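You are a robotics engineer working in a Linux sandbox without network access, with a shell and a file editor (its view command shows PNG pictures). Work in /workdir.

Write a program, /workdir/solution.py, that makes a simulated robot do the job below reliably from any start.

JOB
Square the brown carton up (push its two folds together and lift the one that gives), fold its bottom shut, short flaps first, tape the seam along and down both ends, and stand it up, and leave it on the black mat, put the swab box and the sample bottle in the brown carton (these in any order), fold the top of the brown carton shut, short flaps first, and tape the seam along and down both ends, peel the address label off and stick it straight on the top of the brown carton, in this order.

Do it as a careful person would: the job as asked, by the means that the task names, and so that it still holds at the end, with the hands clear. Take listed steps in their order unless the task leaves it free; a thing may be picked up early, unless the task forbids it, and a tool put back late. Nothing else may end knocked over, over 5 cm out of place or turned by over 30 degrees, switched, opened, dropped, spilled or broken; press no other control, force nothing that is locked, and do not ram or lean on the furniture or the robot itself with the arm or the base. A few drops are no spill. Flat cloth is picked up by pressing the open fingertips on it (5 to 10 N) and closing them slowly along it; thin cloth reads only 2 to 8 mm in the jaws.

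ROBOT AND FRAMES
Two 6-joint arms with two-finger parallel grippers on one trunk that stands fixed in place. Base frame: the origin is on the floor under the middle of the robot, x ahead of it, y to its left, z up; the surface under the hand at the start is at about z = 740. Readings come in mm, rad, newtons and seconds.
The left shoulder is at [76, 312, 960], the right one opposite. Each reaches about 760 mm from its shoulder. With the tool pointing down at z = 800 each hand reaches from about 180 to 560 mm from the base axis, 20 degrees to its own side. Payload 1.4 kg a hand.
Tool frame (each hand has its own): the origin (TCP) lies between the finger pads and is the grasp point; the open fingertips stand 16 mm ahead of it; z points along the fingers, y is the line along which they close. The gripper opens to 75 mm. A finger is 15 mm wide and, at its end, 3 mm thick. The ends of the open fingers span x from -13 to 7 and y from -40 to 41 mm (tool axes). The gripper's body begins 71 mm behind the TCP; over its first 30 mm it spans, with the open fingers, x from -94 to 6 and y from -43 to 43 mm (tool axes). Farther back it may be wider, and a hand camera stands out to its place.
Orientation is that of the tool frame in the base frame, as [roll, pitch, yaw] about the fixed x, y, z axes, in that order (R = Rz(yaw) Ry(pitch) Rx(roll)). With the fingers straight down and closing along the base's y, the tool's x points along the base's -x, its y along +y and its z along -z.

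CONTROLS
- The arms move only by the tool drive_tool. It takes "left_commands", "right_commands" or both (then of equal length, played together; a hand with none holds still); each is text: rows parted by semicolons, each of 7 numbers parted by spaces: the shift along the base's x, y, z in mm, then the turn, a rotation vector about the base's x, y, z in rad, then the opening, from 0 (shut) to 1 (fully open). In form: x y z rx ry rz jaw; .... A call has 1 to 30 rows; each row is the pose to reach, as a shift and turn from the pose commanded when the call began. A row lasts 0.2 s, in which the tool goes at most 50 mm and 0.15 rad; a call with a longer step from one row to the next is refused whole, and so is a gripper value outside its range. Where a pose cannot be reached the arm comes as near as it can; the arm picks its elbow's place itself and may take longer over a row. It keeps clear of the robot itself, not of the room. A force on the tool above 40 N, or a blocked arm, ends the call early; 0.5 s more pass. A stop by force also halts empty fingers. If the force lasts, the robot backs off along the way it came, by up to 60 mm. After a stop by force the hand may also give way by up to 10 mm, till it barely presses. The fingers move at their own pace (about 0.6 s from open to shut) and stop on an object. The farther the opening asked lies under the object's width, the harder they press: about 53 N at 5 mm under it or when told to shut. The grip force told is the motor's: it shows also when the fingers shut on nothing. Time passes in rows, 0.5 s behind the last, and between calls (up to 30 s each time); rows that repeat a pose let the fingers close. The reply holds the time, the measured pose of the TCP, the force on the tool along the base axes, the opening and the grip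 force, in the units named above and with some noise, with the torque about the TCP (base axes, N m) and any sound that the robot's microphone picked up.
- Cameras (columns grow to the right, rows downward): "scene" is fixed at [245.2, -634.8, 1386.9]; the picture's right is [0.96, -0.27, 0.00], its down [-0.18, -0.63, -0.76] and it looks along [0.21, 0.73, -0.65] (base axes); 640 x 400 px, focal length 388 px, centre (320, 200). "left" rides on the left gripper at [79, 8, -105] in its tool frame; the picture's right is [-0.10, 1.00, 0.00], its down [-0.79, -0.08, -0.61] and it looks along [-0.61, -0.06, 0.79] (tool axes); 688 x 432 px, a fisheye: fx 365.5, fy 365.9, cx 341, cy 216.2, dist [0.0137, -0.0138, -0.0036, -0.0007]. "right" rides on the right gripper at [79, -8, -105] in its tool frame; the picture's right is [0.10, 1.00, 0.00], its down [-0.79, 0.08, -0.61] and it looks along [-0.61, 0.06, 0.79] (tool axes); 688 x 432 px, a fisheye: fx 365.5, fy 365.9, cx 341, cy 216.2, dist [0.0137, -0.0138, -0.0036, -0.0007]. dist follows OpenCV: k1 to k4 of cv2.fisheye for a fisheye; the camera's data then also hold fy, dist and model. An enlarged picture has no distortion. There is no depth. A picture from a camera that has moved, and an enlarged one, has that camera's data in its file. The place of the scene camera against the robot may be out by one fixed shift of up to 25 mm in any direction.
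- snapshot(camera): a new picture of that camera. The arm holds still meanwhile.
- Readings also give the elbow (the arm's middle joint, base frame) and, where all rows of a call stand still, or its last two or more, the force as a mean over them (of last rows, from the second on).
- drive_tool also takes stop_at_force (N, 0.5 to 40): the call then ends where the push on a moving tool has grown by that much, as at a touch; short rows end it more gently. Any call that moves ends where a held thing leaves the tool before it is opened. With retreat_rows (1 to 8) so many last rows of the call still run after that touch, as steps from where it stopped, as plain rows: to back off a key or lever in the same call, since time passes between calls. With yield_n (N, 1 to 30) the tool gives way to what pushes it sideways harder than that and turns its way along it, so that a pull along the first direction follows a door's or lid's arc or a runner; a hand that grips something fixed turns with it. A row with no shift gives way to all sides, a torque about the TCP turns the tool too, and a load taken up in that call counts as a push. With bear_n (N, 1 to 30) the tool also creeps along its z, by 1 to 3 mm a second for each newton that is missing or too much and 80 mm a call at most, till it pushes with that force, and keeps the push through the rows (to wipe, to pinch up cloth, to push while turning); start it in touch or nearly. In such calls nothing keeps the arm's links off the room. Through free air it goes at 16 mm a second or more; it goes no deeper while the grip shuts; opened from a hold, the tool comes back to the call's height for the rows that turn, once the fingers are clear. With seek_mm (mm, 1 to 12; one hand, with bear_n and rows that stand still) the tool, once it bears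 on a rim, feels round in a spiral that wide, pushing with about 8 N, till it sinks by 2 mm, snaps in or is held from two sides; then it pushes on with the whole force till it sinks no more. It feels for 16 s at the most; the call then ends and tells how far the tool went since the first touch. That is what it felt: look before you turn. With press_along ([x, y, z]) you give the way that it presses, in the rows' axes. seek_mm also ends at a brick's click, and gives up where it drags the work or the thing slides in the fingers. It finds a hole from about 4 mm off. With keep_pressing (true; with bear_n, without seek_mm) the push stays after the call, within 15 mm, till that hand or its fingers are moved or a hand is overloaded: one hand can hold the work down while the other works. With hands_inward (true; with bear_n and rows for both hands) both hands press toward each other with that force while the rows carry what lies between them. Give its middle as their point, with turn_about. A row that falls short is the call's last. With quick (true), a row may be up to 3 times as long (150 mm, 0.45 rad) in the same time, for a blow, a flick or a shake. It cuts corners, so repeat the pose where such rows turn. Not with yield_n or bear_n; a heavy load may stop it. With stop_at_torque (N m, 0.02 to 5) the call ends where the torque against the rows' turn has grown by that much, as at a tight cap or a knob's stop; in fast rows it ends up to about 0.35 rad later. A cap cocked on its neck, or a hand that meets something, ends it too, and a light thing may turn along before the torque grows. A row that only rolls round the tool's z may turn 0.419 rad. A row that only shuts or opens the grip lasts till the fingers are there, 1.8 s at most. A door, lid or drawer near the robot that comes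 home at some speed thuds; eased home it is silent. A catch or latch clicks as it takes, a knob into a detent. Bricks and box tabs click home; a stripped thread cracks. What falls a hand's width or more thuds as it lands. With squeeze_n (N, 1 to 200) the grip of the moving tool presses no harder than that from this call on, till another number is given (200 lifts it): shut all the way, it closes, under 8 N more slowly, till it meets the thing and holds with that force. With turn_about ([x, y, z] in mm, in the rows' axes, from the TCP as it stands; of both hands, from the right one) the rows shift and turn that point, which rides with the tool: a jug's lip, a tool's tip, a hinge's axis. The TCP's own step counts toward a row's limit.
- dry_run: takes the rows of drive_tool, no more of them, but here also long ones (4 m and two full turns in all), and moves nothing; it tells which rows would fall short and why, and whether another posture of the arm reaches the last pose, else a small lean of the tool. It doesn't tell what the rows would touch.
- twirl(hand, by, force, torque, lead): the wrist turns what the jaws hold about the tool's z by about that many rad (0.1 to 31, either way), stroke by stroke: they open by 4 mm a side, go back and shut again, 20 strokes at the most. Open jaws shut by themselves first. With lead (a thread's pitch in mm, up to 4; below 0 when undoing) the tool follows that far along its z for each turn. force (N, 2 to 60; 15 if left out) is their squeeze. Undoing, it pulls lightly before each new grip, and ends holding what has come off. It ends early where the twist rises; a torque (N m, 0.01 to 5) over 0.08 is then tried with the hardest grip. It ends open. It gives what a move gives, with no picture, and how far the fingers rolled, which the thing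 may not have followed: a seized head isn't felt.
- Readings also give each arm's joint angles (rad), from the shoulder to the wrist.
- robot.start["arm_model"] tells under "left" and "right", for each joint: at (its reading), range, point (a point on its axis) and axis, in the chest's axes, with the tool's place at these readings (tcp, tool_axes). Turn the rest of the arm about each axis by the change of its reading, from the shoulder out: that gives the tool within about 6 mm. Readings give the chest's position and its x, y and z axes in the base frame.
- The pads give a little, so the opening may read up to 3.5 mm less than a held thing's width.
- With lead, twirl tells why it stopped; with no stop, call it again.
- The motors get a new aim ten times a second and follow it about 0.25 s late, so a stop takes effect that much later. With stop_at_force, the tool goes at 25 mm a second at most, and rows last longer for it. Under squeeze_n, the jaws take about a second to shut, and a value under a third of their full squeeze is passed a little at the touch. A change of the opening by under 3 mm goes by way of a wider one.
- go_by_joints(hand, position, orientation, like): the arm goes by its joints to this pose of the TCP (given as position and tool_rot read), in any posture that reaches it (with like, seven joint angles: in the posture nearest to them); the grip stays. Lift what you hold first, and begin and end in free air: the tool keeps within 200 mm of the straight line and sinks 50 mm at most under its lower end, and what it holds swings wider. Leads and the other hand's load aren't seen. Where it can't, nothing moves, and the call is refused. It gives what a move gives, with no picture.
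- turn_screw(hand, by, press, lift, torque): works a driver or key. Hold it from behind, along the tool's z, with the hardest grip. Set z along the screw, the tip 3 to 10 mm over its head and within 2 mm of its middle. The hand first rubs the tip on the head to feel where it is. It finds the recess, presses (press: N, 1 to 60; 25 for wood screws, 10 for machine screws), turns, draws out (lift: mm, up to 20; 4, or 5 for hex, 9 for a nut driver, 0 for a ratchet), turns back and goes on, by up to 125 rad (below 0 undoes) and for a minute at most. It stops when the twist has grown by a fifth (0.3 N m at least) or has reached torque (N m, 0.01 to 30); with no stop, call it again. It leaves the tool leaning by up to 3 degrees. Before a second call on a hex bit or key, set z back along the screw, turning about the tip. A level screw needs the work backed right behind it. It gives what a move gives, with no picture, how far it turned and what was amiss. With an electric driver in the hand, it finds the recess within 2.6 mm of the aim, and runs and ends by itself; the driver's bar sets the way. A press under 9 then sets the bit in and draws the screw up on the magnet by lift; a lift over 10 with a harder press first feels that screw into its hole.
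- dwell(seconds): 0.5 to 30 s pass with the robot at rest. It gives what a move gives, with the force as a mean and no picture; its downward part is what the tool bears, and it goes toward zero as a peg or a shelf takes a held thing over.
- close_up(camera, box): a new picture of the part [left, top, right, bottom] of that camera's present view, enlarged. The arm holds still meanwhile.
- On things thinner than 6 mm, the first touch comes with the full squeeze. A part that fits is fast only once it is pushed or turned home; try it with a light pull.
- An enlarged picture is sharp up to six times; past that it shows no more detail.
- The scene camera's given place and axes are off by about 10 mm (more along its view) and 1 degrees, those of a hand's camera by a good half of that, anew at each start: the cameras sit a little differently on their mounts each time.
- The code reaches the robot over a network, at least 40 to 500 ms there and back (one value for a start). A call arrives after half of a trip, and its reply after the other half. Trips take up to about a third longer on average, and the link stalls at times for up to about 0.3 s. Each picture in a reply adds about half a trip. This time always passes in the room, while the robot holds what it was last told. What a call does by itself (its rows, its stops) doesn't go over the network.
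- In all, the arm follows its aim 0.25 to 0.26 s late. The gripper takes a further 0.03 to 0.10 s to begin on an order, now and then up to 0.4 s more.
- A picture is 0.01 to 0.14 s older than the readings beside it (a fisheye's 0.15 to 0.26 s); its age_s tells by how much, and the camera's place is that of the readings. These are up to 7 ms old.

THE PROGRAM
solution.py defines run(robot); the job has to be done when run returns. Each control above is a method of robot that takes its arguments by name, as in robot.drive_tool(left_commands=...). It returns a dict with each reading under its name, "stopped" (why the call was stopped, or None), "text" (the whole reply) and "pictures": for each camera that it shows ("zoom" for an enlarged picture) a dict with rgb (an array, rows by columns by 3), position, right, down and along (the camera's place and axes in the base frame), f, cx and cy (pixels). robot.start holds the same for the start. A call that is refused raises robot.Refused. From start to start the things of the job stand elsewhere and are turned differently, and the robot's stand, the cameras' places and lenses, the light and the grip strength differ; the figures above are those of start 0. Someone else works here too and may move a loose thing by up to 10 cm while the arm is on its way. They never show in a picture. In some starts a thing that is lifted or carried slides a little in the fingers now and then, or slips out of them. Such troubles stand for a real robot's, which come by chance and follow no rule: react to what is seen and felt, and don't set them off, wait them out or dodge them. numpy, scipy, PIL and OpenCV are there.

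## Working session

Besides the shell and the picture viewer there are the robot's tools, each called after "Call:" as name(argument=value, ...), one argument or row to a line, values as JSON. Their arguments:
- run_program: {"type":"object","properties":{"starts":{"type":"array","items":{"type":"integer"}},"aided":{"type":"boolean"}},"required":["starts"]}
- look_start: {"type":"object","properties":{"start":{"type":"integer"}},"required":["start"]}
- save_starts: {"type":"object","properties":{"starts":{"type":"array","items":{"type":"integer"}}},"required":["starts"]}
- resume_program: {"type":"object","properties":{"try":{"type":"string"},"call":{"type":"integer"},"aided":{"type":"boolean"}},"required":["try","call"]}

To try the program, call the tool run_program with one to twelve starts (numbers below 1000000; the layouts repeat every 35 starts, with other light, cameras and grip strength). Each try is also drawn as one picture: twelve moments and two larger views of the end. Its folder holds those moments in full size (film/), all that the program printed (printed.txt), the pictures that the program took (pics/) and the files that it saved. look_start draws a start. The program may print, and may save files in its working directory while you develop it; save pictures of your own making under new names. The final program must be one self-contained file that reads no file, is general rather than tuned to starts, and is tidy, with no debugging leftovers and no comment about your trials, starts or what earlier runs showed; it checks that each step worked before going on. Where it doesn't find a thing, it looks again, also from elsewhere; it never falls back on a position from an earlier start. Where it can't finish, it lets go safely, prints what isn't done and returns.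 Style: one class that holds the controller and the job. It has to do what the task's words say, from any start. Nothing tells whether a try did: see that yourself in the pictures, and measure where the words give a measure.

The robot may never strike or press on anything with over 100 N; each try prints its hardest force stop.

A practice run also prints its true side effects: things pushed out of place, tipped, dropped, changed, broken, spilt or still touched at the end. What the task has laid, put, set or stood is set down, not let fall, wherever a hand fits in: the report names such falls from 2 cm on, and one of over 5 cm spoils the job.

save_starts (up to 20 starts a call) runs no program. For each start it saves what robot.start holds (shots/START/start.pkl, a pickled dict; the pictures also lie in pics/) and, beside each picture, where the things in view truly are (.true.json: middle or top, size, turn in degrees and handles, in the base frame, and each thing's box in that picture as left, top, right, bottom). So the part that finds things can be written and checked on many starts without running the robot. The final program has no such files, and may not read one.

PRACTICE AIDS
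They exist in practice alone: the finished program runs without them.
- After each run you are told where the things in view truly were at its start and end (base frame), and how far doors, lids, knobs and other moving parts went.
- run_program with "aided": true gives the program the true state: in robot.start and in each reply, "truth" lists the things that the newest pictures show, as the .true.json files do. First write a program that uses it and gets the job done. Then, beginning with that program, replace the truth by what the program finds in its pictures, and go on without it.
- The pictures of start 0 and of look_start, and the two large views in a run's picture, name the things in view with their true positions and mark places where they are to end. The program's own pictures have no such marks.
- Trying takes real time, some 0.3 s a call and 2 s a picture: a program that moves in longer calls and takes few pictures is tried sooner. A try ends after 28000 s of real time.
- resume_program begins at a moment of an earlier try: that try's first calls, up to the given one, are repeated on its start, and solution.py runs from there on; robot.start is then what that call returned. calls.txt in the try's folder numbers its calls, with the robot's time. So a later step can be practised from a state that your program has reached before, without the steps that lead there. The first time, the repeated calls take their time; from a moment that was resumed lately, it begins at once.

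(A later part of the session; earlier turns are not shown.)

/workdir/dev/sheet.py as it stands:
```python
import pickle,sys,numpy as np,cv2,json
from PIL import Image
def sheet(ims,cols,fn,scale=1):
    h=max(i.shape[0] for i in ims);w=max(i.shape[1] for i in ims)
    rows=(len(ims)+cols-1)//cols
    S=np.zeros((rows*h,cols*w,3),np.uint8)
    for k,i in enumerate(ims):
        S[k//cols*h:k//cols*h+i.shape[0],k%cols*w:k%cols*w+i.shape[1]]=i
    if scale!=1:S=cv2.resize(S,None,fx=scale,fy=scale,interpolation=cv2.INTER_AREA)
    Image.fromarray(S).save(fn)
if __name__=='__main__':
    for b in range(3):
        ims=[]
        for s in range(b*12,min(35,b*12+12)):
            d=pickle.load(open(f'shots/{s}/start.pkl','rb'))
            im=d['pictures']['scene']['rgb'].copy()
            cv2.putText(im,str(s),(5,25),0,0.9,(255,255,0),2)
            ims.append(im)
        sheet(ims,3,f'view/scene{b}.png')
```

```bash
cd /workdir; for r in 021 033 036 037 041 042 045; do echo "=========== $r"; cat runs/${r}_start*/solution.py | grep -v '^import\|^from'; done
```

```text
=========== 021
def run(robot):
    tolog()
    d=Dev(robot)
    G=rz(10); C=A(414,-296,769)
    p=C+G@A(-75,-17,-3); R=G@DOWN
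    d.go(right=[(p+A(0,0,160),R,.7),(p+A(0,0,40),R,.7)])
    d.go(right=(p,R,.7),v=15,hold=2); d.go(right=(p,R,0),hold=6)
    G=rz(72); C=A(440,-300,769); p2=C+G@A(-75,-17,-3); R2=G@DOWN
    d.go(right=[(p+A(0,0,70),R,0),(p2+A(0,0,70),R2,0),(p2+A(0,0,15),R2,0)])
    d.go(right=(p2,R2,0),v=5,hold=2); d.go(right=(p2,R2,.7),hold=3); d.thing('red tape gun')
    p3=C+G@GRIP2; R3=G@FL
    d.go(right=[(p2+A(0,0,110),R2,.7),(p2+A(0,0,110),DOWN,.7),(p3+A(0,0,110),R3,.7),(p3+A(0,0,40),R3,.7)]); d.snap('right')
    d.go(right=(p3,R3,.7),v=15,hold=2); d.go(right=(p3,R3,0),hold=6); d.show('right'); d.thing('red tape gun')
    d.go(right=(p3+A(0,0,60),R3,0),v=15,hold=2); d.show('right'); d.thing('red tape gun')
    d.save('flip')
    k=d.kin['right']; tgt=gun2(d,(440,-90,830),Gof(120,120)); q1,e=k.ik(tgt[0],tgt[1],A(.5,.5,1.6,-.8,1.5,0)); print(q1,e)
    d.go(right=(p3+A(0,0,170),R3,0)); q0=d.q('right')
    way=[k.fk(q0+(q1-q0)*f)+(0,) for f in np.linspace(0,1,9)[1:]]
    for w in way: print(w[0],w[0]-(w[1]@FL.T)@(GRIP2-ROLLER))
    d.go(right=way,hold=2); d.show('right'); d.thing('red tape gun'); print(roller2(d))
    d.zoomat((440,-90,900),180)
    d.save('hang')
=========== 033
def run(robot):
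    tolog()
    d=Dev(robot,'/workdir/runs/032_start3/long.pkl')
    C=A(418,-21,914.5); r=54
    RS={'right':ry(-15)@rx(38)@DOWN,'left':ry(-45)@rx(-25)@DOWN}
    SD={'left':-1,'right':1}
    def lf(h,a,F,off=0):
        n=A(SD[h]*cosd(a),0,sind(a))
        return d.push(h,(touch(C+A(SD[h]*71.5,0,0),A(SD[h],0,0),a,r,RS[h])[0]+n*off,RS[h],0),-n*F)
    d.go(v=7,left=lf('left',90,10),hold=20); brief(d)
    d.go(v=7,**{h:[lf(h,a,0,3) for a in(75,60,45,35)] for h in H}); brief(d,'back')
    d.go(right=[(lf('right',35,0,3)[0]+A(0,0,45),None,0),(A(400,-200,980),ry(-15)@DOWN,1)],left=[(lf('left',35,0,3)[0]+A(-10,20,45),None,0)]); brief(d)
    RH=rz(-90)@ry(-45)@DOWN
    d.go(left=[tip(C+A(0,0,70),RH,.9)],hold=2); brief(d); d.snap('left')
    d.go(left=[tip(C+A(0,0,3),RH,.9),d.push('left',tip(C+A(0,0,3),RH,.9),(0,0,-20))],v=8,hold=2); brief(d)
    d.save('held')
    G=rz(10); C=A(414,-296,769)
    p=C+G@A(-75,-17,-3); R=G@DOWN
    d.go(right=[(p+A(0,0,160),R,.7),(p+A(0,0,40),R,.7)])
    d.go(right=(p,R,.7),v=15,hold=2); d.go(right=(p,R,0),hold=6)
    G=rz(72); C=A(440,-330,769); p2=C+G@A(-75,-17,-3); R2=G@DOWN
    d.go(right=[(p+A(0,0,70),R,0),(p2+A(0,0,70),R2,0),(p2+A(0,0,15),R2,0)])
    d.go(right=(p2,R2,0),v=5,hold=2); d.go(right=(p2,R2,.7),hold=3); d.thing('red tape gun')
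    p3=C+G@GRIP2; R3=G@FL
    d.go(right=[(p2+A(0,0,110),R2,.7),(p2+A(0,0,110),DOWN,.7),(p3+A(0,0,110),R3,.7),(p3+A(0,0,40),R3,.7)])
    d.go(right=(p3,R3,.7),v=15,hold=2); d.go(right=(p3,R3,0),hold=6); d.thing('red tape gun')
    d.go(right=(p3+A(0,0,60),R3,0),v=15,hold=2)
    k=d.kin['right']; tgt=gun2(d,(418,-170,880),Gof(90,62)); q1,e=k.ik(tgt[0],tgt[1],A(.3,.5,1.6,-.8,1.5,0)); print(q1,e)
    d.go(right=(p3+A(0,0,200),R3,0)); q0=d.q('right')
    way=[k.fk(q0+(q1-q0)*f)+(0,) for f in np.linspace(0,1,9)[1:]]
    for w in way: print(w[0],w[0]-(w[1]@FL.T)@(GRIP2-ROLLER))
    d.go(right=way,hold=2); d.show('right'); d.thing('red tape gun'); print(roller2(d)); brief(d)
    d.zoomat((418,-90,900),180); d.snap('left'); d.snap('right')
    d.save('hang')
=========== 036
def run(robot):
    tolog()
    d=Dev(robot,'/workdir/runs/033_start3/hang.pkl')
    C=A(414,-21,916); G=Gof(90,62); E=C[1]-103.5; Y=A(0,1,0); X=414
    RH=rz(-90)@ry(-45)@DOWN
    d.go(left=d.push('left',tip(C+A(2,0,0),RH,.9),(0,0,-25)),v=5)
    roll(d,(X,E-25,865),G); st(d,'near')
    for F in(1,2,3,4,5,6):
        roll(d,(X,E-12.5,862),G,(0,F,0),Y,v=5,hold=3); st(d,'press %d'%F)
        r=roll(d,(X,E-12.5,880),G,(0,F,0),Y,v=5); st(d,'up')
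        if 'heard: rip' in r['text']: break
    d.save('stuck')
    for z in(895,910):
        roll(d,(X,E-12.5,z),G,(0,F,1),Y,v=5); st(d,'up')
    for a in(30,60):
        n=A(0,-cosd(a),sind(a)); t=A(0,sind(a),cosd(a))
        roll(d,A(X,E,914)+n*12.5,G,-n*F+t*2,n,v=5); st(d,'edge')
    for y,f in ((5,3),(20,6),(40,10),(60,12)):
        roll(d,(X,E+y,926),G,(0,2,-f),Z,v=7); st(d,'top')
    d.zoomat((X,E,890),90)
    d.save('ontop')
    d.go(left=[tip(C+A(0,0,25),RH,.9)],v=8); st(d,'let go')
    d.go(left=[tip(C+A(0,150,80),RH,.9),tip(A(280,260,960),rz(-70)@ry(-30)@DOWN,.9)]); st(d,'away')
    for y,phi in ((90,75),(120,88),(150,100),(175,110),(195,115)):
        roll(d,(X,E+y,926),Gof(90,phi),(0,2,-10),Z,v=10); st(d,'top')
    d.snap('left'); d.zoomat((X,0,890),120)
    d.save('farend')
=========== 037
def run(robot):
    tolog()
    d=Dev(robot,'/workdir/runs/036_start3/stuck.pkl')
    C=A(414,-21,916); G=Gof(90,62); E=C[1]-103.5; Y=A(0,1,0); X=414; E2=E+207
    RH=rz(-90)@ry(-45)@DOWN
    roll(d,(X,E-12.5,903),G,(0,5,1),Y,v=5); st(d,'up')
    roll(d,(X,E-12.5,915),G,(0,0,2),Y,v=5); st(d,'up')
    roll(d,(X,E-10,935),G,(0,0,2),v=5); st(d,'up')
    roll(d,(X,E+18,935),G,(0,2,0),v=5); st(d,'over')
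    for y,f in ((22,5),(45,6)):
        roll(d,(X,E+y,924),G,(0,2,-f),Z,v=7); st(d,'top')
    d.save('ontop')
    d.go(left=[tip(C+A(0,0,25),RH,.9)],v=8); st(d,'let go')
    d.go(left=[tip(C+A(0,150,80),RH,.9),tip(A(280,260,960),rz(-70)@ry(-30)@DOWN,.9)]); st(d,'away')
    for y,phi in ((75,75),(105,90),(135,105),(165,120),(190,130)):
        roll(d,(X,E+y,924),Gof(90,phi),(0,2,-7),Z,v=10); st(d,'top')
    d.snap('left')
    d.save('farend')
    G=Gof(90,136)
    roll(d,(X,E+195,928),G,(0,2,0),v=7); st(d,'light')
    roll(d,(X,E2+18,928),G,(0,2,0),v=7); st(d,'past')
    for z in(915,900,885,870,855):
        roll(d,(X,E2+18,z),G,(0,0,-2),v=7); st(d,'down')
    d.snap('left')
    d.save('down')
=========== 041
def run(robot):
    tolog()
    d=Dev(robot,'/workdir/runs/038_start3/past.pkl'); d.strict=0
    C=A(414,-21,916); E=C[1]-103.5; Y=A(0,1,0); X=414; E2=E+207
    G=Gof(90,138); d.gb=d.gb+A(0,5,0); RL=rz(-38)@ry(-38)@DOWN
    roll(d,(X,E2+19,905),G,(0,0,-2),v=4,gain=.4); st(d,'down')
    W=[pol(40,300,1000,35),pol(30,330,1250,85),pol(-42,330,1270,85),pol(-42,440,1220,80),pol(-42,478,1080,65),tip(C+Z*40,RL)]
    d.go(left=W); st(d,'left'); 
    d.go(left=[tip(C,RL),d.push('left',tip(C,RL,0),(0,0,-20))],v=8,hold=2); d.show('left'); st(d,'held')
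    d.zoomat(C+Z*80,250); d.save('held')
    for z in(903,890,876,862):
        roll(d,(X,E2+12,z),G,(0,-5.5,-2),Y,v=5,gain=.5); st(d,'down')
    roll(d,(X,E2+20,870),G,v=5,gain=.5); st(d,'off')
    d.go(left=W[::-1][:4]); d.save('down')
    for phi in(128,122,116,110):
        r=roll(d,(X,E2+20,872),Gof(90,phi),v=7,gain=.4); st(d,'cut %d'%phi)
        if 'snap' in r['text']: break
    G=Gof(90,110)
    roll(d,(X,E2+60,880),G); st(d,'off')
    roll(d,(X,E2+50,960),G); st(d,'off')
    d.go(right=gunway(d,(X,-200,990),Gof(90,80))); st(d,'off')
    d.save('cut')
    p=lookat(d,'left',A(414,E2,890),A(340,240,960))
    d.go(left=[pol(-20,300,1100,50),p]); d.snap('left'); d.zoomat(A(X,E,900),70)
=========== 042
def run(robot):
    tolog()
    d=Dev(robot,'/workdir/runs/041_start3/down.pkl'); d.strict=0
    X=414; st(d,'now'); c=d.T['brown carton']['centre']; E2=c[1]+103.5; X=c[0]+71.5
    d.go(left=[pol(-42,300,1320,90),pol(30,300,1320,90),pol(40,300,1000,35)])
    roll(d,(X,E2+32,874),Gof(90,130),v=7,gain=.6); st(d,'off')
    roll(d,(X,E2+32,874),Gof(90,112),v=7,gain=.6); st(d,'off')
    for y in(28,24,20,16,12,8):
        r=roll(d,(X,E2+y,874),Gof(90,112),v=4,gain=.4); st(d,'cut %d'%y)
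        if 'snap' in r['text']: break
    G=Gof(90,105)
    roll(d,(X,E2+50,880),G); st(d,'off')
    roll(d,(X,E2+50,960),G); st(d,'off')
    d.go(right=gunway(d,(X,-200,990),Gof(90,80))); st(d,'off')
    d.save('cut')
    p=lookat(d,'left',A(414,E2,890),A(340,220,960))
    d.go(left=[p]); d.snap('left')
    R=rz(-90)@ry(-40)@DOWN
    d.go(left=[pol(0,300,1050,35),tip(A(500,170,960),rz(-30)@ry(-30)@DOWN,1),tip(A(530,215,900),rz(-15)@ry(-35)@DOWN,1)]); d.snap('left'); other(d,('brown','black','green','blue','red t'))
=========== 045
def run(robot):
    tolog()
    d=Dev(robot,'/workdir/runs/042_start3/cut.pkl'); d.strict=0
    G=rz(72); C=A(440,-330,769); p3=C+G@GRIP2; R3=G@FL
    k=d.kin['right']; q0=d.q('right'); q1,e=k.ik(p3+A(0,0,200),R3,A(0,.5,1.6,.5,1.57,1.5))
    d.go(right=[k.fk(q0+(q1-q0)*f)+(0,) for f in np.linspace(0,1,9)[1:]]+[(p3+A(0,0,30),R3,0)],hold=1)
    d.go(right=(p3,R3,0),v=5,hold=2)
    d.go(right=(p3,R3,.7),hold=3); d.go(right=[(p3+A(0,0,150),R3,.7),(A(380,-260,980),DOWN,0)])
    d.save('gundown')
    def P(C,half,pit,F): return pinch(d,C,half,pit,F,tilt=38)
    def br(t=''):
        c=d.T['brown carton']; print(t,d.n,tipof(d,'left'),tipof(d,'right'),d.F('left'),d.F('right'),c['centre'],c['yaw'],c['tilt'],'brown carton' in d.seen)
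    def turn(C,E,top):
        both(d,[P(C,122,45,0)],hold=1); both(d,[P(C,103,45,0),P(C,103,45,8)],v=6,hold=2); br('pinch')
        for f in (.25,.5,.75,1):
            both(d,[P(A(*(C+(E-C)*f)[:2],np.interp(f,[0,.5,1],[C[2],top,E[2]+15])),103,45-60*f,8)],v=12,w=.08,hold=1); br(f)
        both(d,[P(E-Z*3,103,-15,8)],v=5,hold=2); br('down')
        both(d,[P(E,103,-15,0),P(E,122,-15,0)],v=8,hold=2); br('off'); d.zoomat(E,170)
    C=A(411-40,-43,856)
    both(d,[P(C+A(0,0,110),135,20,0)])
    turn(C,A(430,-20,855),895)
    t=d.T['brown carton']['centre']
    turn(A(t[0]-35,t[1],815),A(400,0,830),865)
    both(d,[P(A(400,0,960),150,0,0)]); d.snap()
    for n in d.T:
        if 'top flap' in n or 'wall' in n or 'inside' in n: print(n,d.T[n].get('centre'),d.T[n].get('pivot'))
    d.save('upright')
```

```bash
cd /workdir; for r in 046 047 048 049 051; do echo "=========== $r"; cat runs/${r}_start*/solution.py | grep -v '^import\|^from'; done; cat dev/vis.py dev/cal1.py dev/cal2.py dev/shots.py
```

```text
=========== 046
def run(robot):
    tolog()
    d=Dev(robot,'/workdir/runs/045_start3/gundown.pkl'); d.strict=0
    def P(C,half,pit,F): return pinch(d,C,half,pit,F,tilt=38)
    def br(t=''):
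        c=d.T['brown carton']; print(t,d.n,tipof(d,'left'),tipof(d,'right'),d.F('left'),d.F('right'),c['centre'],c['yaw'],c['tilt'],'brown carton' in d.seen)
    def turn(C,E,top):
        both(d,[P(C,122,45,0)],hold=1); both(d,[P(C,103,45,0),P(C,103,45,8)],v=6,hold=2); br('pinch')
        for f,g,z in ((.3,.2,(C[2]+top)/2),(.7,.45,top),(1,1,top),(1,1,E[2]+20)):
            both(d,[P(A(*(C+(E-C)*f)[:2],z),103,45-60*g,8)],v=12,w=.08,hold=1); br(f)
        both(d,[P(E-Z*5,103,-15,8)],v=5,hold=2); br('down')
        both(d,[P(E,103,-15,0),P(E,122,-15,0)],v=8,hold=2); br('off'); d.zoomat(E,170)
    C=A(411-40,-43,856)
    both(d,[P(C+A(0,0,110),135,20,0)])
    turn(C,A(420,-20,855),915)
    t=d.T['brown carton']['centre']
    turn(A(t[0]-37,t[1],813),A(400,0,832),872)
    both(d,[P(A(400,0,960),150,0,0)]); d.snap()
    for n in d.T:
        if 'top flap' in n or 'wall' in n or 'inside' in n: print(n,d.T[n].get('centre'),d.T[n].get('pivot'))
    d.save('upright')
=========== 047
def run(robot):
    tolog()
    d=Dev(robot,'/workdir/runs/046_start3/upright.pkl'); d.strict=0
    def mv(p,R,j=None,n=2,**k):
        b=np.zeros(3)
        for i in range(n):
            d.go(left=(p+b,R,j),hold=1,**k); b=b+(p-d.pose('left')[0])*.8
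    def fl(): return [d.T['brown carton %s top flap'%k]['now'] for k in('left','right','front','back')]
    C=A(392,-3.5,0)
    d.go(right=(A(300,-330,980),DOWN,0),left=(A(330,250,960),DOWN,1))
    R=rz(49)@DOWN; p=A(307,261,779)
    d.go(left=[(p+Z*150,R,1),(p+Z*45,R,1)]); mv(p,R,v=15); d.go(left=(None,None,0),hold=6,squeeze_n=25); d.show('left'); d.thing('swab box')
    R2=rz(-89)@DOWN; p2=C+A(17,0,790)
    d.go(left=[(A(307,261,985),R),(A(350,120,985),DOWN),(p2+Z*195,R2)],hold=1); d.show('left'); d.thing('swab box'); d.snap('left')
    mv(p2+Z*120,R2); mv(p2+Z*40,R2,v=15); d.show('left'); print(fl()); mv(p2,R2,v=8,n=1); d.show('left');print(fl()); d.thing('swab box'); d.zoomat(C+Z*860,150)
    d.go(left=(None,None,.72),hold=3); d.go(left=(p2+Z*170,R2),v=20); d.thing('swab box'); print(fl()); d.carton()
    p=A(425,329,812); R=rz(-10)@DOWN
    d.go(left=[(A(380,200,980),DOWN,1),(p+Z*50,R,1)]); mv(p,R,v=15); d.go(left=(None,None,0),hold=6); d.show('left'); d.thing('sample bottle')
    R2=DOWN; p2=C+A(-38,0,821)
    d.go(left=[(A(380,300,1005),R),(p2+Z*185,R2)],hold=1); d.show('left'); d.thing('sample bottle'); d.snap('left')
    mv(p2+Z*110,R2); mv(p2+Z*40,R2,v=15); d.show('left'); print(fl()); mv(p2,R2,v=8,n=1); d.show('left');print(fl()); d.thing('sample bottle'); d.zoomat(C+Z*860,150)
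    d.go(left=(None,None,.72),hold=3); d.go(left=(p2+Z*150,R2),v=20); d.thing('sample bottle'); print(fl()); d.carton()
    d.go(left=(A(430,30,990),rz(-40)@DOWN)); d.snap('left'); d.thing('swab box'); d.thing('sample bottle')
    d.save('loaded')
=========== 048
def run(robot):
    tolog()
    d=Dev(robot,'/workdir/runs/045_start3/gundown.pkl')
    def mv(w,n=2,**k):
        p,R,j=w; b=np.zeros(3); B=np.eye(3)
        for i in range(n):
            d.go(left=(p+b,B@R,j),hold=1,**k); pp,RR=d.pose('left'); b=b+(p-pp)*.8; B=rv(.8*logR(R@RR.T))@B
    def lb(t):
        c=d.T['address label']; print(t,d.n,tipof(d,'left'),d.F('left'),d.r['left_width'],c['centre'],c['size'],c['yaw'],c['tilt'],c['foot_top_z'],'address label' in d.seen)
    d.go(right=(A(230,-420,950),DOWN,0))
    R=ry(-48)@DOWN@rz(-90); E=A(483,275,815)
    d.go(left=[pol(0,300,1000,35,.4),tip(E+A(-30,0,120),R,.4),tip(E+A(-20,0,20),R,.4)])
    mv(tip(E+A(-15,0,0),R,.4),v=10); lb('pre'); d.snap('left')
    mv(tip(E+A(17,0,0),R,.4),v=6); lb('in'); d.zoomat(E+A(30,0,10),70)
    d.go(left=(None,None,0),hold=5); lb('shut'); d.zoomat(E+A(30,0,10),70); d.save('gripped')
    for s in (20,45,70,95,130):
        d.go(left=tip(E+A(17+.5*s,0,.87*s),R,0),v=6,hold=1); lb(s)
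        if s in(45,95): d.zoomat(E+A(50,0,40),100)
    d.snap('left'); d.save('peeled')
=========== 049
def run(robot):
    tolog()
    d=Dev(robot,'/workdir/runs/048_start3/peeled.pkl')
    def mv(h,w,n=2,**k):
        p,R,j=w; b=np.zeros(3); B=np.eye(3)
        for i in range(n):
            d.go(**{h:(p+b,B@R,j)},hold=1,**k); pp,RR=d.pose(h); b=b+(p-pp)*.8; B=rv(.8*logR(R@RR.T))@B
    def lb(t):
        c=d.T['address label']; print(t,d.n,tipof(d,'left'),d.F('left'),d.r['left_width'],c['centre'],c['yaw'],c['tilt'],c['foot_top_z'],'address label' in d.seen, d.T['brown carton']['centre'])
    RL=lambda t: rz(-90)@ry(-t)@DOWN@rz(-90)
    C=A(411,-43,916); Y=A(0,1,0)
    d.go(left=[tip(A(470,250,980),rz(-20)@ry(-55)@DOWN@rz(-90)),tip(A(430,120,1010),rz(-70)@ry(-60)@DOWN@rz(-90)),tip(C+A(0,15,85),RL(62))],hold=1); lb('over')
    d.go(right=lookat(d,'right',C+A(0,0,20),A(250,-130,990))); d.snap('right')
    mv('left',tip(C+A(0,17,64),RL(62)),v=10); lb('near')
    for y,z in((19,50),(26,35),(33,20),(36,8)):
        d.go(left=tip(C+A(0,y,z),RL(62)),v=5,hold=2); lb(z)
        if z in(35,8): d.snap('right')
    d.save('laid')
    RR=rx(25)@DOWN
    d.go(right=[tip(C+A(0,-70,70),RR,0),tip(C+A(0,-35,15),RR,0)]); d.go(right=[tip(C+A(0,-35,0),RR,0),d.push('right',tip(C+A(0,-35,0),RR,0),(0,0,-10))],v=5,hold=3); lb('pressed')
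    d.go(left=(None,None,.12),hold=3); lb('open'); d.snap('left')
    for y,z in((50,10),(65,12),(85,15),(110,30)):
        d.go(left=tip(C+A(0,y,z),RL(62)),v=4,hold=1); lb(y)
    d.snap('left'); d.save('free')
    d.go(left=tip(C+A(-30,230,60),RL(55)))
    d.go(right=[d.push('right',tip(C+A(0,y,0),RR,0),(0,1,-8)) for y in(-10,20,50)],v=6,hold=2); lb('wiped'); d.snap('left')
    d.go(right=tip(C+A(0,-50,80),RR,0)); lb('end'); d.snap('left')
=========== 051
def run(robot):
    tolog()
    d=Dev(robot); d.strict=0; log=[]
    def cen():
        c=d.T['brown carton']; return A(*c['centre'][:2],0)+rz(c['yaw'])@A(70,0,0),c['yaw']
    def rec():
        for h in H:
            k=d.kin[h]; qc,_=k.ik(*d.cmd[h],d.q(h)); qr,_=k.ik(*d.pose(h),d.q(h)); log.append((h,qc,qr,d.q(h),d.F(h),d.r[h+'_ft_torque'],k.fk(d.q(h))[0]-d.pose(h)[0]))
    def P(C,a,z,F,T=0):
        return {h:d.push(h,tip(C+rz(a)@A(0,s*100,z),ry(-10)@rx(-s*12)@DOWN,0),A(0,0,-F)) for h,s in SG.items()}
    for F,a0,a1 in((6,35,-10),(12,35,-10),(3,20,-10)):
        C,yaw=cen()
        both(d,[P(C,a0,900,0)],hold=1); rec(); both(d,[P(C,a0,780,0)],hold=1); rec()
        both(d,[P(C,a0,753,0),P(C,a0,753,F)],v=8,hold=2); print(F,cen(),tipof(d,'left'),tipof(d,'right'),d.F('left'),d.F('right'))
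        E=A(360,-40,0)
        both(d,[P(C+(E-C)*f,a0+(a1-a0)*f,753,F) for f in np.linspace(0,1,6)],v=8,hold=2); print('  ',cen(),tipof(d,'left'),tipof(d,'right'),d.F('left'),d.F('right'))
        both(d,[P(E,a1,800,0)],hold=1); rec(); print('  ',cen())
    rng=np.random.default_rng(0)
    for i in range(25):
        d.go(hold=1,**{h:(A(300,s*230,900)+rng.uniform(-40,40,3)*A(1,1,.6),rv(rng.uniform(-.2,.2,3))@ry(-15)@DOWN,0) for h,s in SG.items()}); rec()
    pickle.dump(log,open('lag.pkl','wb'))
import sys; sys.path.insert(0,'/workdir/dev')
from lib import *
class View:
    def __init__(s,pic):
        s.rgb=np.asarray(pic['rgb']); s.p=np.array(pic['position'],float)
        s.R=Rot.from_matrix(np.c_[pic['right'],pic['down'],pic['along']]).as_matrix()
        s.f=A(pic['f'],pic.get('fy') or pic['f']); s.c=A(pic['cx'],pic['cy']); s.k=pic.get('dist') if pic.get('model')=='fisheye' else None
        f=cv2.GaussianBlur(s.rgb.astype('f4'),(0,0),.7)+3; s.lin=f
        s.warm=(f[...,0]-f[...,2])/f.sum(2); s.lum=np.log(f.mean(2)); s.mask=np.zeros(s.lum.shape,'u1')
    def cam(s,X):
        if s.k is None: return s.c+s.f*X[...,:2]/np.maximum(X[...,2:],1e-6)
        r=np.hypot(X[...,0],X[...,1])+1e-9; t=np.minimum(np.arctan2(r,X[...,2]),1.3); k=s.k
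        return s.c+s.f*X[...,:2]*(t*(1+k[0]*t**2+k[1]*t**4+k[2]*t**6+k[3]*t**8)/r)[...,None]
    def px(s,P,pose=None):
        p,R=pose or (s.p,s.R); return s.cam((np.asarray(P,float)-p)@R)
    def hide_hand(s,tool,width):
        p,R=tool
        for sg in(1,-1):
            y=sg*width/2
            P=[(x,y+sg*t,z) for z,x0,x1,th in((17,-6,9,3),(-10,-25,8,7),(-55,-45,6,26),(-62,-94,6,26)) for x in(x0,x1) for t in(0,th)]
            cv2.fillConvexPoly(s.mask,cv2.convexHull(s.px(p+np.array(P)@R.T).astype('i4')),1)
        P=[(x,y,z) for x in(-94,10) for y in np.linspace(-62,62,7) for z in(-52,-62)]
        cv2.fillConvexPoly(s.mask,cv2.convexHull(s.px(p+np.array(P)@R.T).astype('i4')),1)
        s.mask=cv2.dilate(s.mask,np.ones((17,17),'u1'))
def rim(pts,step=8,gap=5):
    P=[];N=[]; pts=np.asarray(pts,float)
    for a,b in zip(pts,np.roll(pts,-1,0)):
        L=np.linalg.norm(b-a); t=(b-a)/L
        for x in np.arange(gap,L-gap,step): P.append(a+t*x); N.append(np.cross(t,Z))
    return np.array(P),np.array(N)
def rectpts(c,sx,sy,yaw=0): return [np.asarray(c,float)+rz(yaw)@A(a*sx/2,b*sy/2,0) for a,b in((-1,-1),(1,-1),(1,1),(-1,1))]
def samp(img,U): return cv2.remap(img,U[...,0].astype('f4'),U[...,1].astype('f4'),cv2.INTER_LINEAR,borderMode=cv2.BORDER_REPLICATE)
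def edges(v,P,N,feat,thr,reach,pose=None,T=None):
    T=np.cross(Z,N) if T is None else T
    u=v.px(P,pose); t=v.px(P+T,pose)-u; n=np.c_[t[:,1],-t[:,0]]; n/=np.linalg.norm(n,axis=1)[:,None]+1e-9
    n*=np.sign(((v.px(P+N,pose)-u)*n).sum(1))[:,None]
    o=np.arange(-reach-4,reach+5); U=u[:,None]+n[:,None]*o[None,:,None]
    f=samp(feat,U); m=samp(v.mask,U); h,w=v.mask.shape
    bad=(m>0)|(U[...,0]<2)|(U[...,0]>w-3)|(U[...,1]<2)|(U[...,1]>h-3)
    L=len(o); sc=(f[:,0:L-8]+f[:,1:L-7]+f[:,2:L-6]+f[:,3:L-5]-f[:,5:L-3]-f[:,6:L-2]-f[:,7:L-1]-f[:,8:])/4
    sc[bad[:,:L-8]|bad[:,8:]]=-9
    k=np.argmax(sc*(1-.4*np.abs(o[4:-4])/reach),1); i=np.arange(len(P)); ok=sc[i,k]>thr
    c=u+n*o[4:-4][k][:,None]; oo=np.arange(-4,4.1,.5); g=samp(v.lin,c[:,None]+n[:,None]*oo[None,:,None])
    a=g[:,:3].mean(1); b=g[:,-3:].mean(1); e=np.clip(((g-b[:,None])*(a-b)[:,None]).sum(2)/(((a-b)**2).sum(1)[:,None]+1e-6),0,1)
    off=e.sum(1)*.5-4.25
    return ok,c+n*off[:,None],n
def gn(res,x,scale,it=4,eps=None):
    x=np.array(x,float)
    for _ in range(it):
        r=res(x); J=np.array([(res(x+d)-r)/1e-2 for d in 1e-2*np.eye(len(x))]).T
        w=1/(1+(r/scale)**2); x=x-np.linalg.solve(J.T@(J*w[:,None])+1e-6*np.eye(len(x)),J.T@(w*r))
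    return x,J.T@(J*w[:,None]),r
from vis import *
import glob
out={}
for f in sorted(glob.glob('/workdir/runs/%s_start*/cal.pkl'%sys.argv[1])):
    D=pickle.load(open(f,'rb')); T=D['T']; M=A(*T['black mat']['top']); c=T['brown carton']; yaw=c['yaw']
    ctr=A(*c['centre'][:2],0)+rz(yaw)@A(70,0,0)
    MP,MN=rim(rectpts(M,290,390)); CP,CN=rim(rectpts(ctr+Z*750,342,241,yaw))
    res=[]; ims=[]
    for e in D['data']:
        v=View(e['pic']); v.hide_hand(e['pose'],75)
        pose=lambda x:(v.p+x[:3],rv(np.radians(x[3:]))@v.R)
        best=None
        for x0 in [np.zeros(6)]+[np.r_[0,0,0,s*3*np.eye(3)[i]] for i in range(3) for s in(1,-1)]:
            x=x0
            for reach,sc in((25,8),(12,3),(6,1.5),(3,.7),(3,.7)):
                o1,c1,n1=edges(v,MP,MN,-v.lum,.45,reach,pose(x)); o2,c2,n2=edges(v,CP,CN,v.warm,.06,reach,pose(x))
                o1&=samp(v.warm,(c1+4*n1)[None])[0]<.15
                P=np.r_[MP[o1],CP[o2]]; U=np.r_[c1[o1],c2[o2]]; N=np.r_[n1[o1],n2[o2]]; W=np.r_[np.ones(o1.sum()),.4*np.ones(o2.sum())]
                x,Hs,r=gn(lambda x:np.r_[W*((v.px(P,pose(x))-U)*N).sum(1),x[:3]/40,x[3:]/10],x,sc)
            sco=(np.abs(r)<1).sum()
            if best is None or sco>best[0]: best=(sco,x,Hs,r,U)
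        sco,x,Hs,r,U=best; sd=np.sqrt(np.diag(np.linalg.inv(Hs)))*.7
        p,R=e['pose']; pt,Rt=pose(x); dR=Rt@v.R.T; dt=pt+dR@(p-v.p)-p
        print(f[-14:-8],e['h'][0],sco,len(r),'cam',x[:3],'rot',x[3:],'rot(tool)',R.T@x[3:],'tcp',dt,'sd',sd.round(1))
        res.append(dict({k:e[k] for k in e if k!='pic'},x=x,H=Hs,cam=(v.p,v.R),true=(pt,Rt),n=sco))
        im=v.rgb[...,::-1].copy()
        for u in v.px(np.r_[MP,CP],pose(x)): cv2.circle(im,tuple(int(a) for a in u),1,(0,255,0),-1)
        im[cv2.Canny(v.mask*255,1,2)>0]=(255,0,255); ims.append(cv2.resize(im,None,fx=.55,fy=.55,interpolation=cv2.INTER_AREA))
    out[f]=dict(res=res,kin=D['kin'])
    cv2.imwrite('/workdir/view/a.png',np.vstack([np.hstack(ims[i:i+4]) for i in range(0,16,4)]))
pickle.dump(out,open('/workdir/view/cal_%s.pkl'%sys.argv[1],'wb'))
from vis import *
from scipy.optimize import least_squares
D=pickle.load(open('/workdir/view/cal_%s.pkl'%sys.argv[1],'rb'))
def torque(k,q):
    p,R,P,X=k.fk(q,True); W=p+R@A(-44,0,-185)
    ms=[(1.5,(P[1]+P[2])/2,2),(1.3,(P[2]+P[3])/2,3),(.4,(P[3]+W)/2,4),(.4,W,5),(.7,p+R@A(-35,0,-95),6)]
    return np.array([sum(X[i]@np.cross((c-P[i])/1000,A(0,0,-9.81*m)) for m,c,n in ms if n>i) for i in range(6)])
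for f,d in D.items():
  for h in H:
    E=[e for e in d['res'] if e['h']==h]; k=d['kin'][h]
    if h=='right' and sys.argv[1]=='050': continue
    for e in E:
        _,_,e['P'],e['X']=k.fk(e['q'],True); e['tau']=torque(k,e['q']); e['dir']=np.sign(e['q']-e['q0'])
        e['L']=np.linalg.cholesky(np.linalg.inv(np.linalg.inv(e['H'])*4+np.diag([1,1,1,.03,.03,.03]))).T
    def pred(x,e,mode):
        dq=x[:6].copy()
        if 'f' in mode: dq+=x[12:18]*e['tau']
        if 'b' in mode: dq+=x[18:24]*e['dir']
        if 's' in mode: dq+=x[18:24]*np.tanh(e['tau']/.05)
        R=e['pose'][1]; c=e['cam'][0]
        t=np.radians(dq)@np.cross(e['X'],c-e['P'])+R@x[6:9]; w=dq@e['X']+R@x[9:12]
        if 'm' in mode: t=t+x[24:27]+np.cross(np.radians(x[27:30]),c-e['P'][0]); w=w+x[27:30]
        return np.r_[t,w]
    pri=np.r_[[3]*6,[5]*3,[1]*3,.2,.2,.3,1,1,1,[1]*6,[10]*3,[2]*3]
    for mode in('','f','b','s','m','fm'):
        r=least_squares(lambda x:np.r_[np.concatenate([e['L']@(pred(x,e,mode)-e['x']) for e in E]),x/pri],np.zeros(30),loss='soft_l1')
        x=r.x; good=[e for e in E if np.sqrt(np.trace(np.linalg.inv(e['H'])[:3,:3]))*.7<2.3]
        R=np.array([pred(x,e,mode)-e['x'] for e in good])
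        print(f[-14:-8],h[0],'%2s'%mode,'cost %.0f'%r.cost,'rms',np.sqrt((R**2).mean(0)).round(1),'dq',x[:6],'mt',x[6:12],*(['fl',x[12:18].round(2).tolist()] if 'f' in mode else []),*(['b',x[18:24]] if mode in('b','s') else []),*(['m',x[24:]] if 'm' in mode else []))
import sys,glob; sys.path.insert(0,'/workdir/dev')
from rect import *
def truth(n):
    T={}
    for f in glob.glob('/workdir/shots/%d/pics/*.true.json'%n):
        j=json.load(open(f))
        for t in (j if isinstance(j,list) else j.get('things',[])): T[t['name']]=t
    return T
def cam(n,c='scene'): return json.load(open('/workdir/shots/%d/pics/000_%s.json'%(n,c)))
def img(n,c='scene'): return cv2.imread('/workdir/shots/%d/pics/000_%s.png'%(n,c))
def mat(n):
    t=truth(n).get('black mat'); return None if t is None else A(*(t.get('top') or t.get('centre'))[:2],0)
```

View /workdir/start0/pics/000_scene.png

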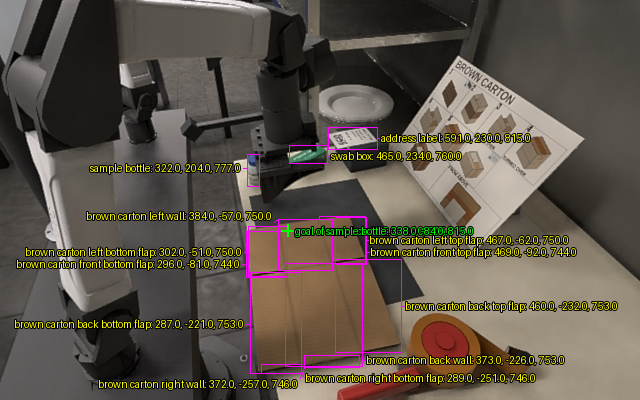

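```bash
cd /workdir
python3 - <<'E'
import pickle,numpy as np
np.set_printoptions(precision=3,suppress=True,linewidth=170)
for n in (0,4):
    S=pickle.load(open('shots/%d/start.pkl'%n,'rb'))
    if n==0: print(S.keys())
    for h in('left','right'):
        m=S['arm_model'][h]
        print(h,m.keys())
        for k in m: print(k,np.array(m[k]).tolist())
    print(S['chest position'],S['chest axes'])
    print({k:(np.round(v,4).tolist() if k!='rgb' and not isinstance(v,str) else '') for k,v in S['pictures']['left'].items()})
    print(S['left_position'],S['left_tool_rot'],S['left_joint angles'])
E
```

```text
dict_keys(['stopped', 'text', 'time', 'left_position', 'left_tool_rot', 'left_ft_force', 'left_ft_torque', 'left_width', 'left_gripper_force', 'left_joint angles', 'left_elbow', 'right_position', 'right_tool_rot', 'right_ft_force', 'right_ft_torque', 'right_width', 'right_gripper_force', 'right_joint angles', 'right_elbow', 'chest position', 'chest axes', 'pictures', 'arm_model'])
left dict_keys(['at', 'range', 'point', 'axis', 'slides', 'tcp', 'tool_axes'])
at [-0.6346, 0.07243, 0.0, 1.77535, 1.28945, 1.57882, -0.63286]
range [[-2.58309, 3.01942], [-1.53589, 2.05949], [0.0, 0.0], [0.03491, 3.05433], [-1.53589, 1.53589], [0.03491, 3.10669], [-2.05949, 2.05949]]
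point [[60.0, 300.0, -40.9], [76.1, 311.8, 0.0], [76.1, 311.8, 0.0], [91.5, 323.2, 263.3], [294.5, 472.6, 254.1], [326.6, 496.2, 180.2], [294.7, 473.1, 144.8]]
axis [[0.0, 0.0, -1.0], [-0.5928, 0.8053, 0.0], [0.0, 0.0, 0.0], [-0.5928, 0.8053, 0.0], [-0.5928, 0.8053, 0.0], [0.8053, 0.5928, 0.0045], [0.0011, -0.0091, 1.0]]
slides [False, False, False, False, False, False, False]
tcp [250.6, 474.2, 13.8]
tool_axes [[-1.0, -0.0017, 0.0011], [-0.0016, 1.0, 0.0091], [-0.0011, 0.0091, -1.0]]
right dict_keys(['at', 'range', 'point', 'axis', 'slides', 'tcp', 'tool_axes'])
at [0.55781, 0.30316, 0.0, 1.49575, 1.346, 1.56521, 0.55379]
range [[-2.58309, 3.01942], [-1.53589, 2.05949], [0.0, 0.0], [0.03491, 3.05433], [-1.53589, 1.53589], [0.03491, 3.10669], [-2.05949, 2.05949]]
point [[60.0, -300.0, -40.9], [77.0, -289.4, 0.0], [77.0, -289.4, 0.0], [143.8, -247.7, 252.0], [357.8, -114.2, 255.0], [391.1, -93.4, 180.9], [357.4, -114.2, 145.7]]
axis [[0.0, 0.0, 1.0], [-0.5293, 0.8484, 0.0], [0.0, 0.0, 0.0], [-0.5293, 0.8484, 0.0], [-0.5293, 0.8484, 0.0], [-0.8484, -0.5293, 0.0033], [-0.0058, 0.003, -1.0]]
slides [False, False, False, False, False, False, False]
tcp [312.7, -114.0, 15.0]
tool_axes [[-1.0, -0.0039, 0.0058], [-0.0039, 1.0, 0.003], [-0.0058, 0.003, -1.0]]
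[0.1, 0.2, 959.9] [[1.0, 0.0, 0.0], [0.0, 1.0, 0.0], [0.0, 0.0, 1.0]]
{'position': [171.6, 481.9, 1078.7], 'right': [0.0967, 0.9953, 0.01], 'down': [0.7869, -0.0826, 0.6115], 'along': [0.6094, -0.0513, -0.7911], 'f': 365.5, 'cx': 341.0, 'cy': 216.2, 'fy': 365.9, 'dist': [0.0137, -0.0138, -0.0036, -0.0007], 'model': '', 'age_s': 0.242, 'rgb': ''}
[250.6, 474.1, 973.9] [3.133, -0.002, -3.14] [-0.635, 0.072, 0.0, 1.775, 1.29, 1.58, -0.634]
left dict_keys(['at', 'range', 'point', 'axis', 'slides', 'tcp', 'tool_axes'])
at [-0.62797, 0.07522, 0.0, 1.76784, 1.29434, 1.57882, -0.62361]
range [[-2.58309, 3.01942], [-1.53589, 2.05949], [0.0, 0.0], [0.03491, 3.05433], [-1.53589, 1.53589], [0.03491, 3.10669], [-2.05949, 2.05949]]
point [[60.0, 300.0, -40.9], [76.2, 311.7, 0.0], [76.2, 311.7, 0.0], [92.2, 323.4, 263.3], [296.3, 471.5, 255.2], [328.5, 494.9, 181.3], [296.5, 472.0, 145.9]]
axis [[0.0, 0.0, -1.0], [-0.5874, 0.8093, 0.0], [0.0, 0.0, 0.0], [-0.5874, 0.8093, 0.0], [-0.5874, 0.8093, 0.0], [0.8093, 0.5874, 0.0043], [0.0013, -0.009, 1.0]]
slides [False, False, False, False, False, False, False]
tcp [252.3, 473.0, 14.9]
tool_axes [[-1.0, -0.0043, 0.0012], [-0.0043, 1.0, 0.009], [-0.0013, 0.009, -1.0]]
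right dict_keys(['at', 'range', 'point', 'axis', 'slides', 'tcp', 'tool_axes'])
at [0.73862, 0.25011, 0.0, 1.37253, 1.51652, 1.56713, 0.73635]
range [[-2.58309, 3.01942], [-1.53589, 2.05949], [0.0, 0.0], [0.03491, 3.05433], [-1.53589, 1.53589], [0.03491, 3.10669], [-2.05949, 2.05949]]
point [[60.0, -300.0, -40.9], [74.8, -286.5, 0.0], [74.8, -286.5, 0.0], [123.1, -242.5, 255.8], [306.3, -75.7, 303.0], [335.7, -49.0, 229.1], [306.4, -75.5, 193.7]]
axis [[0.0, 0.0, 1.0], [-0.6732, 0.7394, 0.0], [0.0, 0.0, 0.0], [-0.6732, 0.7394, 0.0], [-0.6732, 0.7394, 0.0], [-0.7394, -0.6732, -0.0024], [-0.0007, 0.0043, -1.0]]
slides [False, False, False, False, False, False, False]
tcp [262.3, -75.0, 62.7]
tool_axes [[-1.0, -0.0022, 0.0007], [-0.0022, 1.0, 0.0043], [-0.0007, 0.0043, -1.0]]
[0.1, 0.2, 960.0] [[1.0, 0.0, 0.0], [0.0, 1.0, 0.0], [0.0, 0.0, 1.0]]
{'position': [171.7, 480.3, 1079.9], 'right': [0.093, 0.9956, 0.009], 'down': [0.7885, -0.0791, 0.6099], 'along': [0.6079, -0.0497, -0.7924], 'f': 365.5, 'cx': 341.0, 'cy': 216.2, 'fy': 365.9, 'dist': [0.0137, -0.0138, -0.0036, -0.0007], 'model': '', 'age_s': 0.203, 'rgb': ''}
[252.2, 473.1, 974.9] [3.133, -0.001, -3.138] [-0.628, 0.075, 0.0, 1.768, 1.295, 1.58, -0.623]
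```

```bash
cd /workdir; cat runs/050_start4/solution.py; python3 dev/mont.py a 4 0.5 $(ls runs/050_start4/pics/*left.png | head -12) $(ls runs/050_start4/pics/*right.png | head -4); cat dev/mont.py; nproc
```

```text
import sys; sys.path.insert(0,'/workdir/dev')
from geo import *
def run(robot):
    tolog()
    d=Dev(robot); d.strict=0
    M=None
    for h in H:
        if 'black mat' not in d.T: d.go(left=(A(330,250,960),DOWN,1)); d.snap('left'); d.snap('scene')
    M=A(*d.T['black mat']['top']); data=[]; rng=np.random.default_rng(1)
    def jgo(h,q):
        k=d.kin[h]; q0=d.q(h); n=int(np.abs(q-q0).max()/.1)+2
        return d.go(**{h:[k.fk(q0+(q-q0)*f)+(1,) for f in np.linspace(0,1,n)[1:]]},v=45,w=.14,hold=1)
    park={'left':A(.9,.15,1.5,1.0,1.57,0),'right':A(-.9,.15,1.5,1.0,1.57,0)}
    for h in H: print(d.kin[h].lim, d.kin[h].fk(park[h])[0])
    jgo('right',park['right'])
    for h in H:
        s=SG[h]; k=d.kin[h]; n=0
        while n<16:
            p=A(M[0]+rng.uniform(-170,30),M[1]+s*rng.uniform(-40,190),rng.uniform(860,980))
            R=rz(rng.uniform(-100,100))@ry(-rng.uniform(-10,60))@rx(rng.uniform(-35,35))@DOWN
            q,e=k.ik(p,R,d.q(h))
            if e>1 or k.margin(q).min()<.08: continue
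            c=p+R@A(79,0,-105); a=R@A(-.61,0,.79); a2=R@A(-.3,0,.95)
            if unit(M-c)@a2<.85: continue
            q0=d.q(h); B=np.vstack([body(k,q0+(q-q0)*f,1) for f in np.linspace(0,1,8)])
            if (B[:,2]-B[:,3]).min()<835 or rack(B,M)<30 or (B[:,0]+B[:,3]).max()>M[0]+200 or plat(body(k,q,1))<20: continue
            r=jgo(h,q); pic=d.snap(h); n+=1
            data.append(dict(h=h,q=d.q(h),pose=d.pose(h),q0=q0,F=d.F(h),M=d.r[h+'_ft_torque'],pic=pic))
        jgo(h,park[h])
    pickle.dump(dict(data=data,kin=d.kin,T=d.T,scene=d.snap('scene'),model=robot.start['arm_model']),open('cal.pkl','wb'))
import sys,numpy as np,cv2
sys.path.insert(0,'/workdir/dev')
from sheet import sheet
from PIL import Image
# usage: mont.py out cols scale files...
out,cols,scale=sys.argv[1],int(sys.argv[2]),float(sys.argv[3])
ims=[]
for f in sys.argv[4:]:
    im=np.array(Image.open(f).convert('RGB'))
    cv2.putText(im,f.split('/')[-1][:-4],(5,20),0,0.6,(255,255,0),2)
    ims.append(im)
sheet(ims,cols,'/workdir/view/'+out+'.png',scale)
2
```

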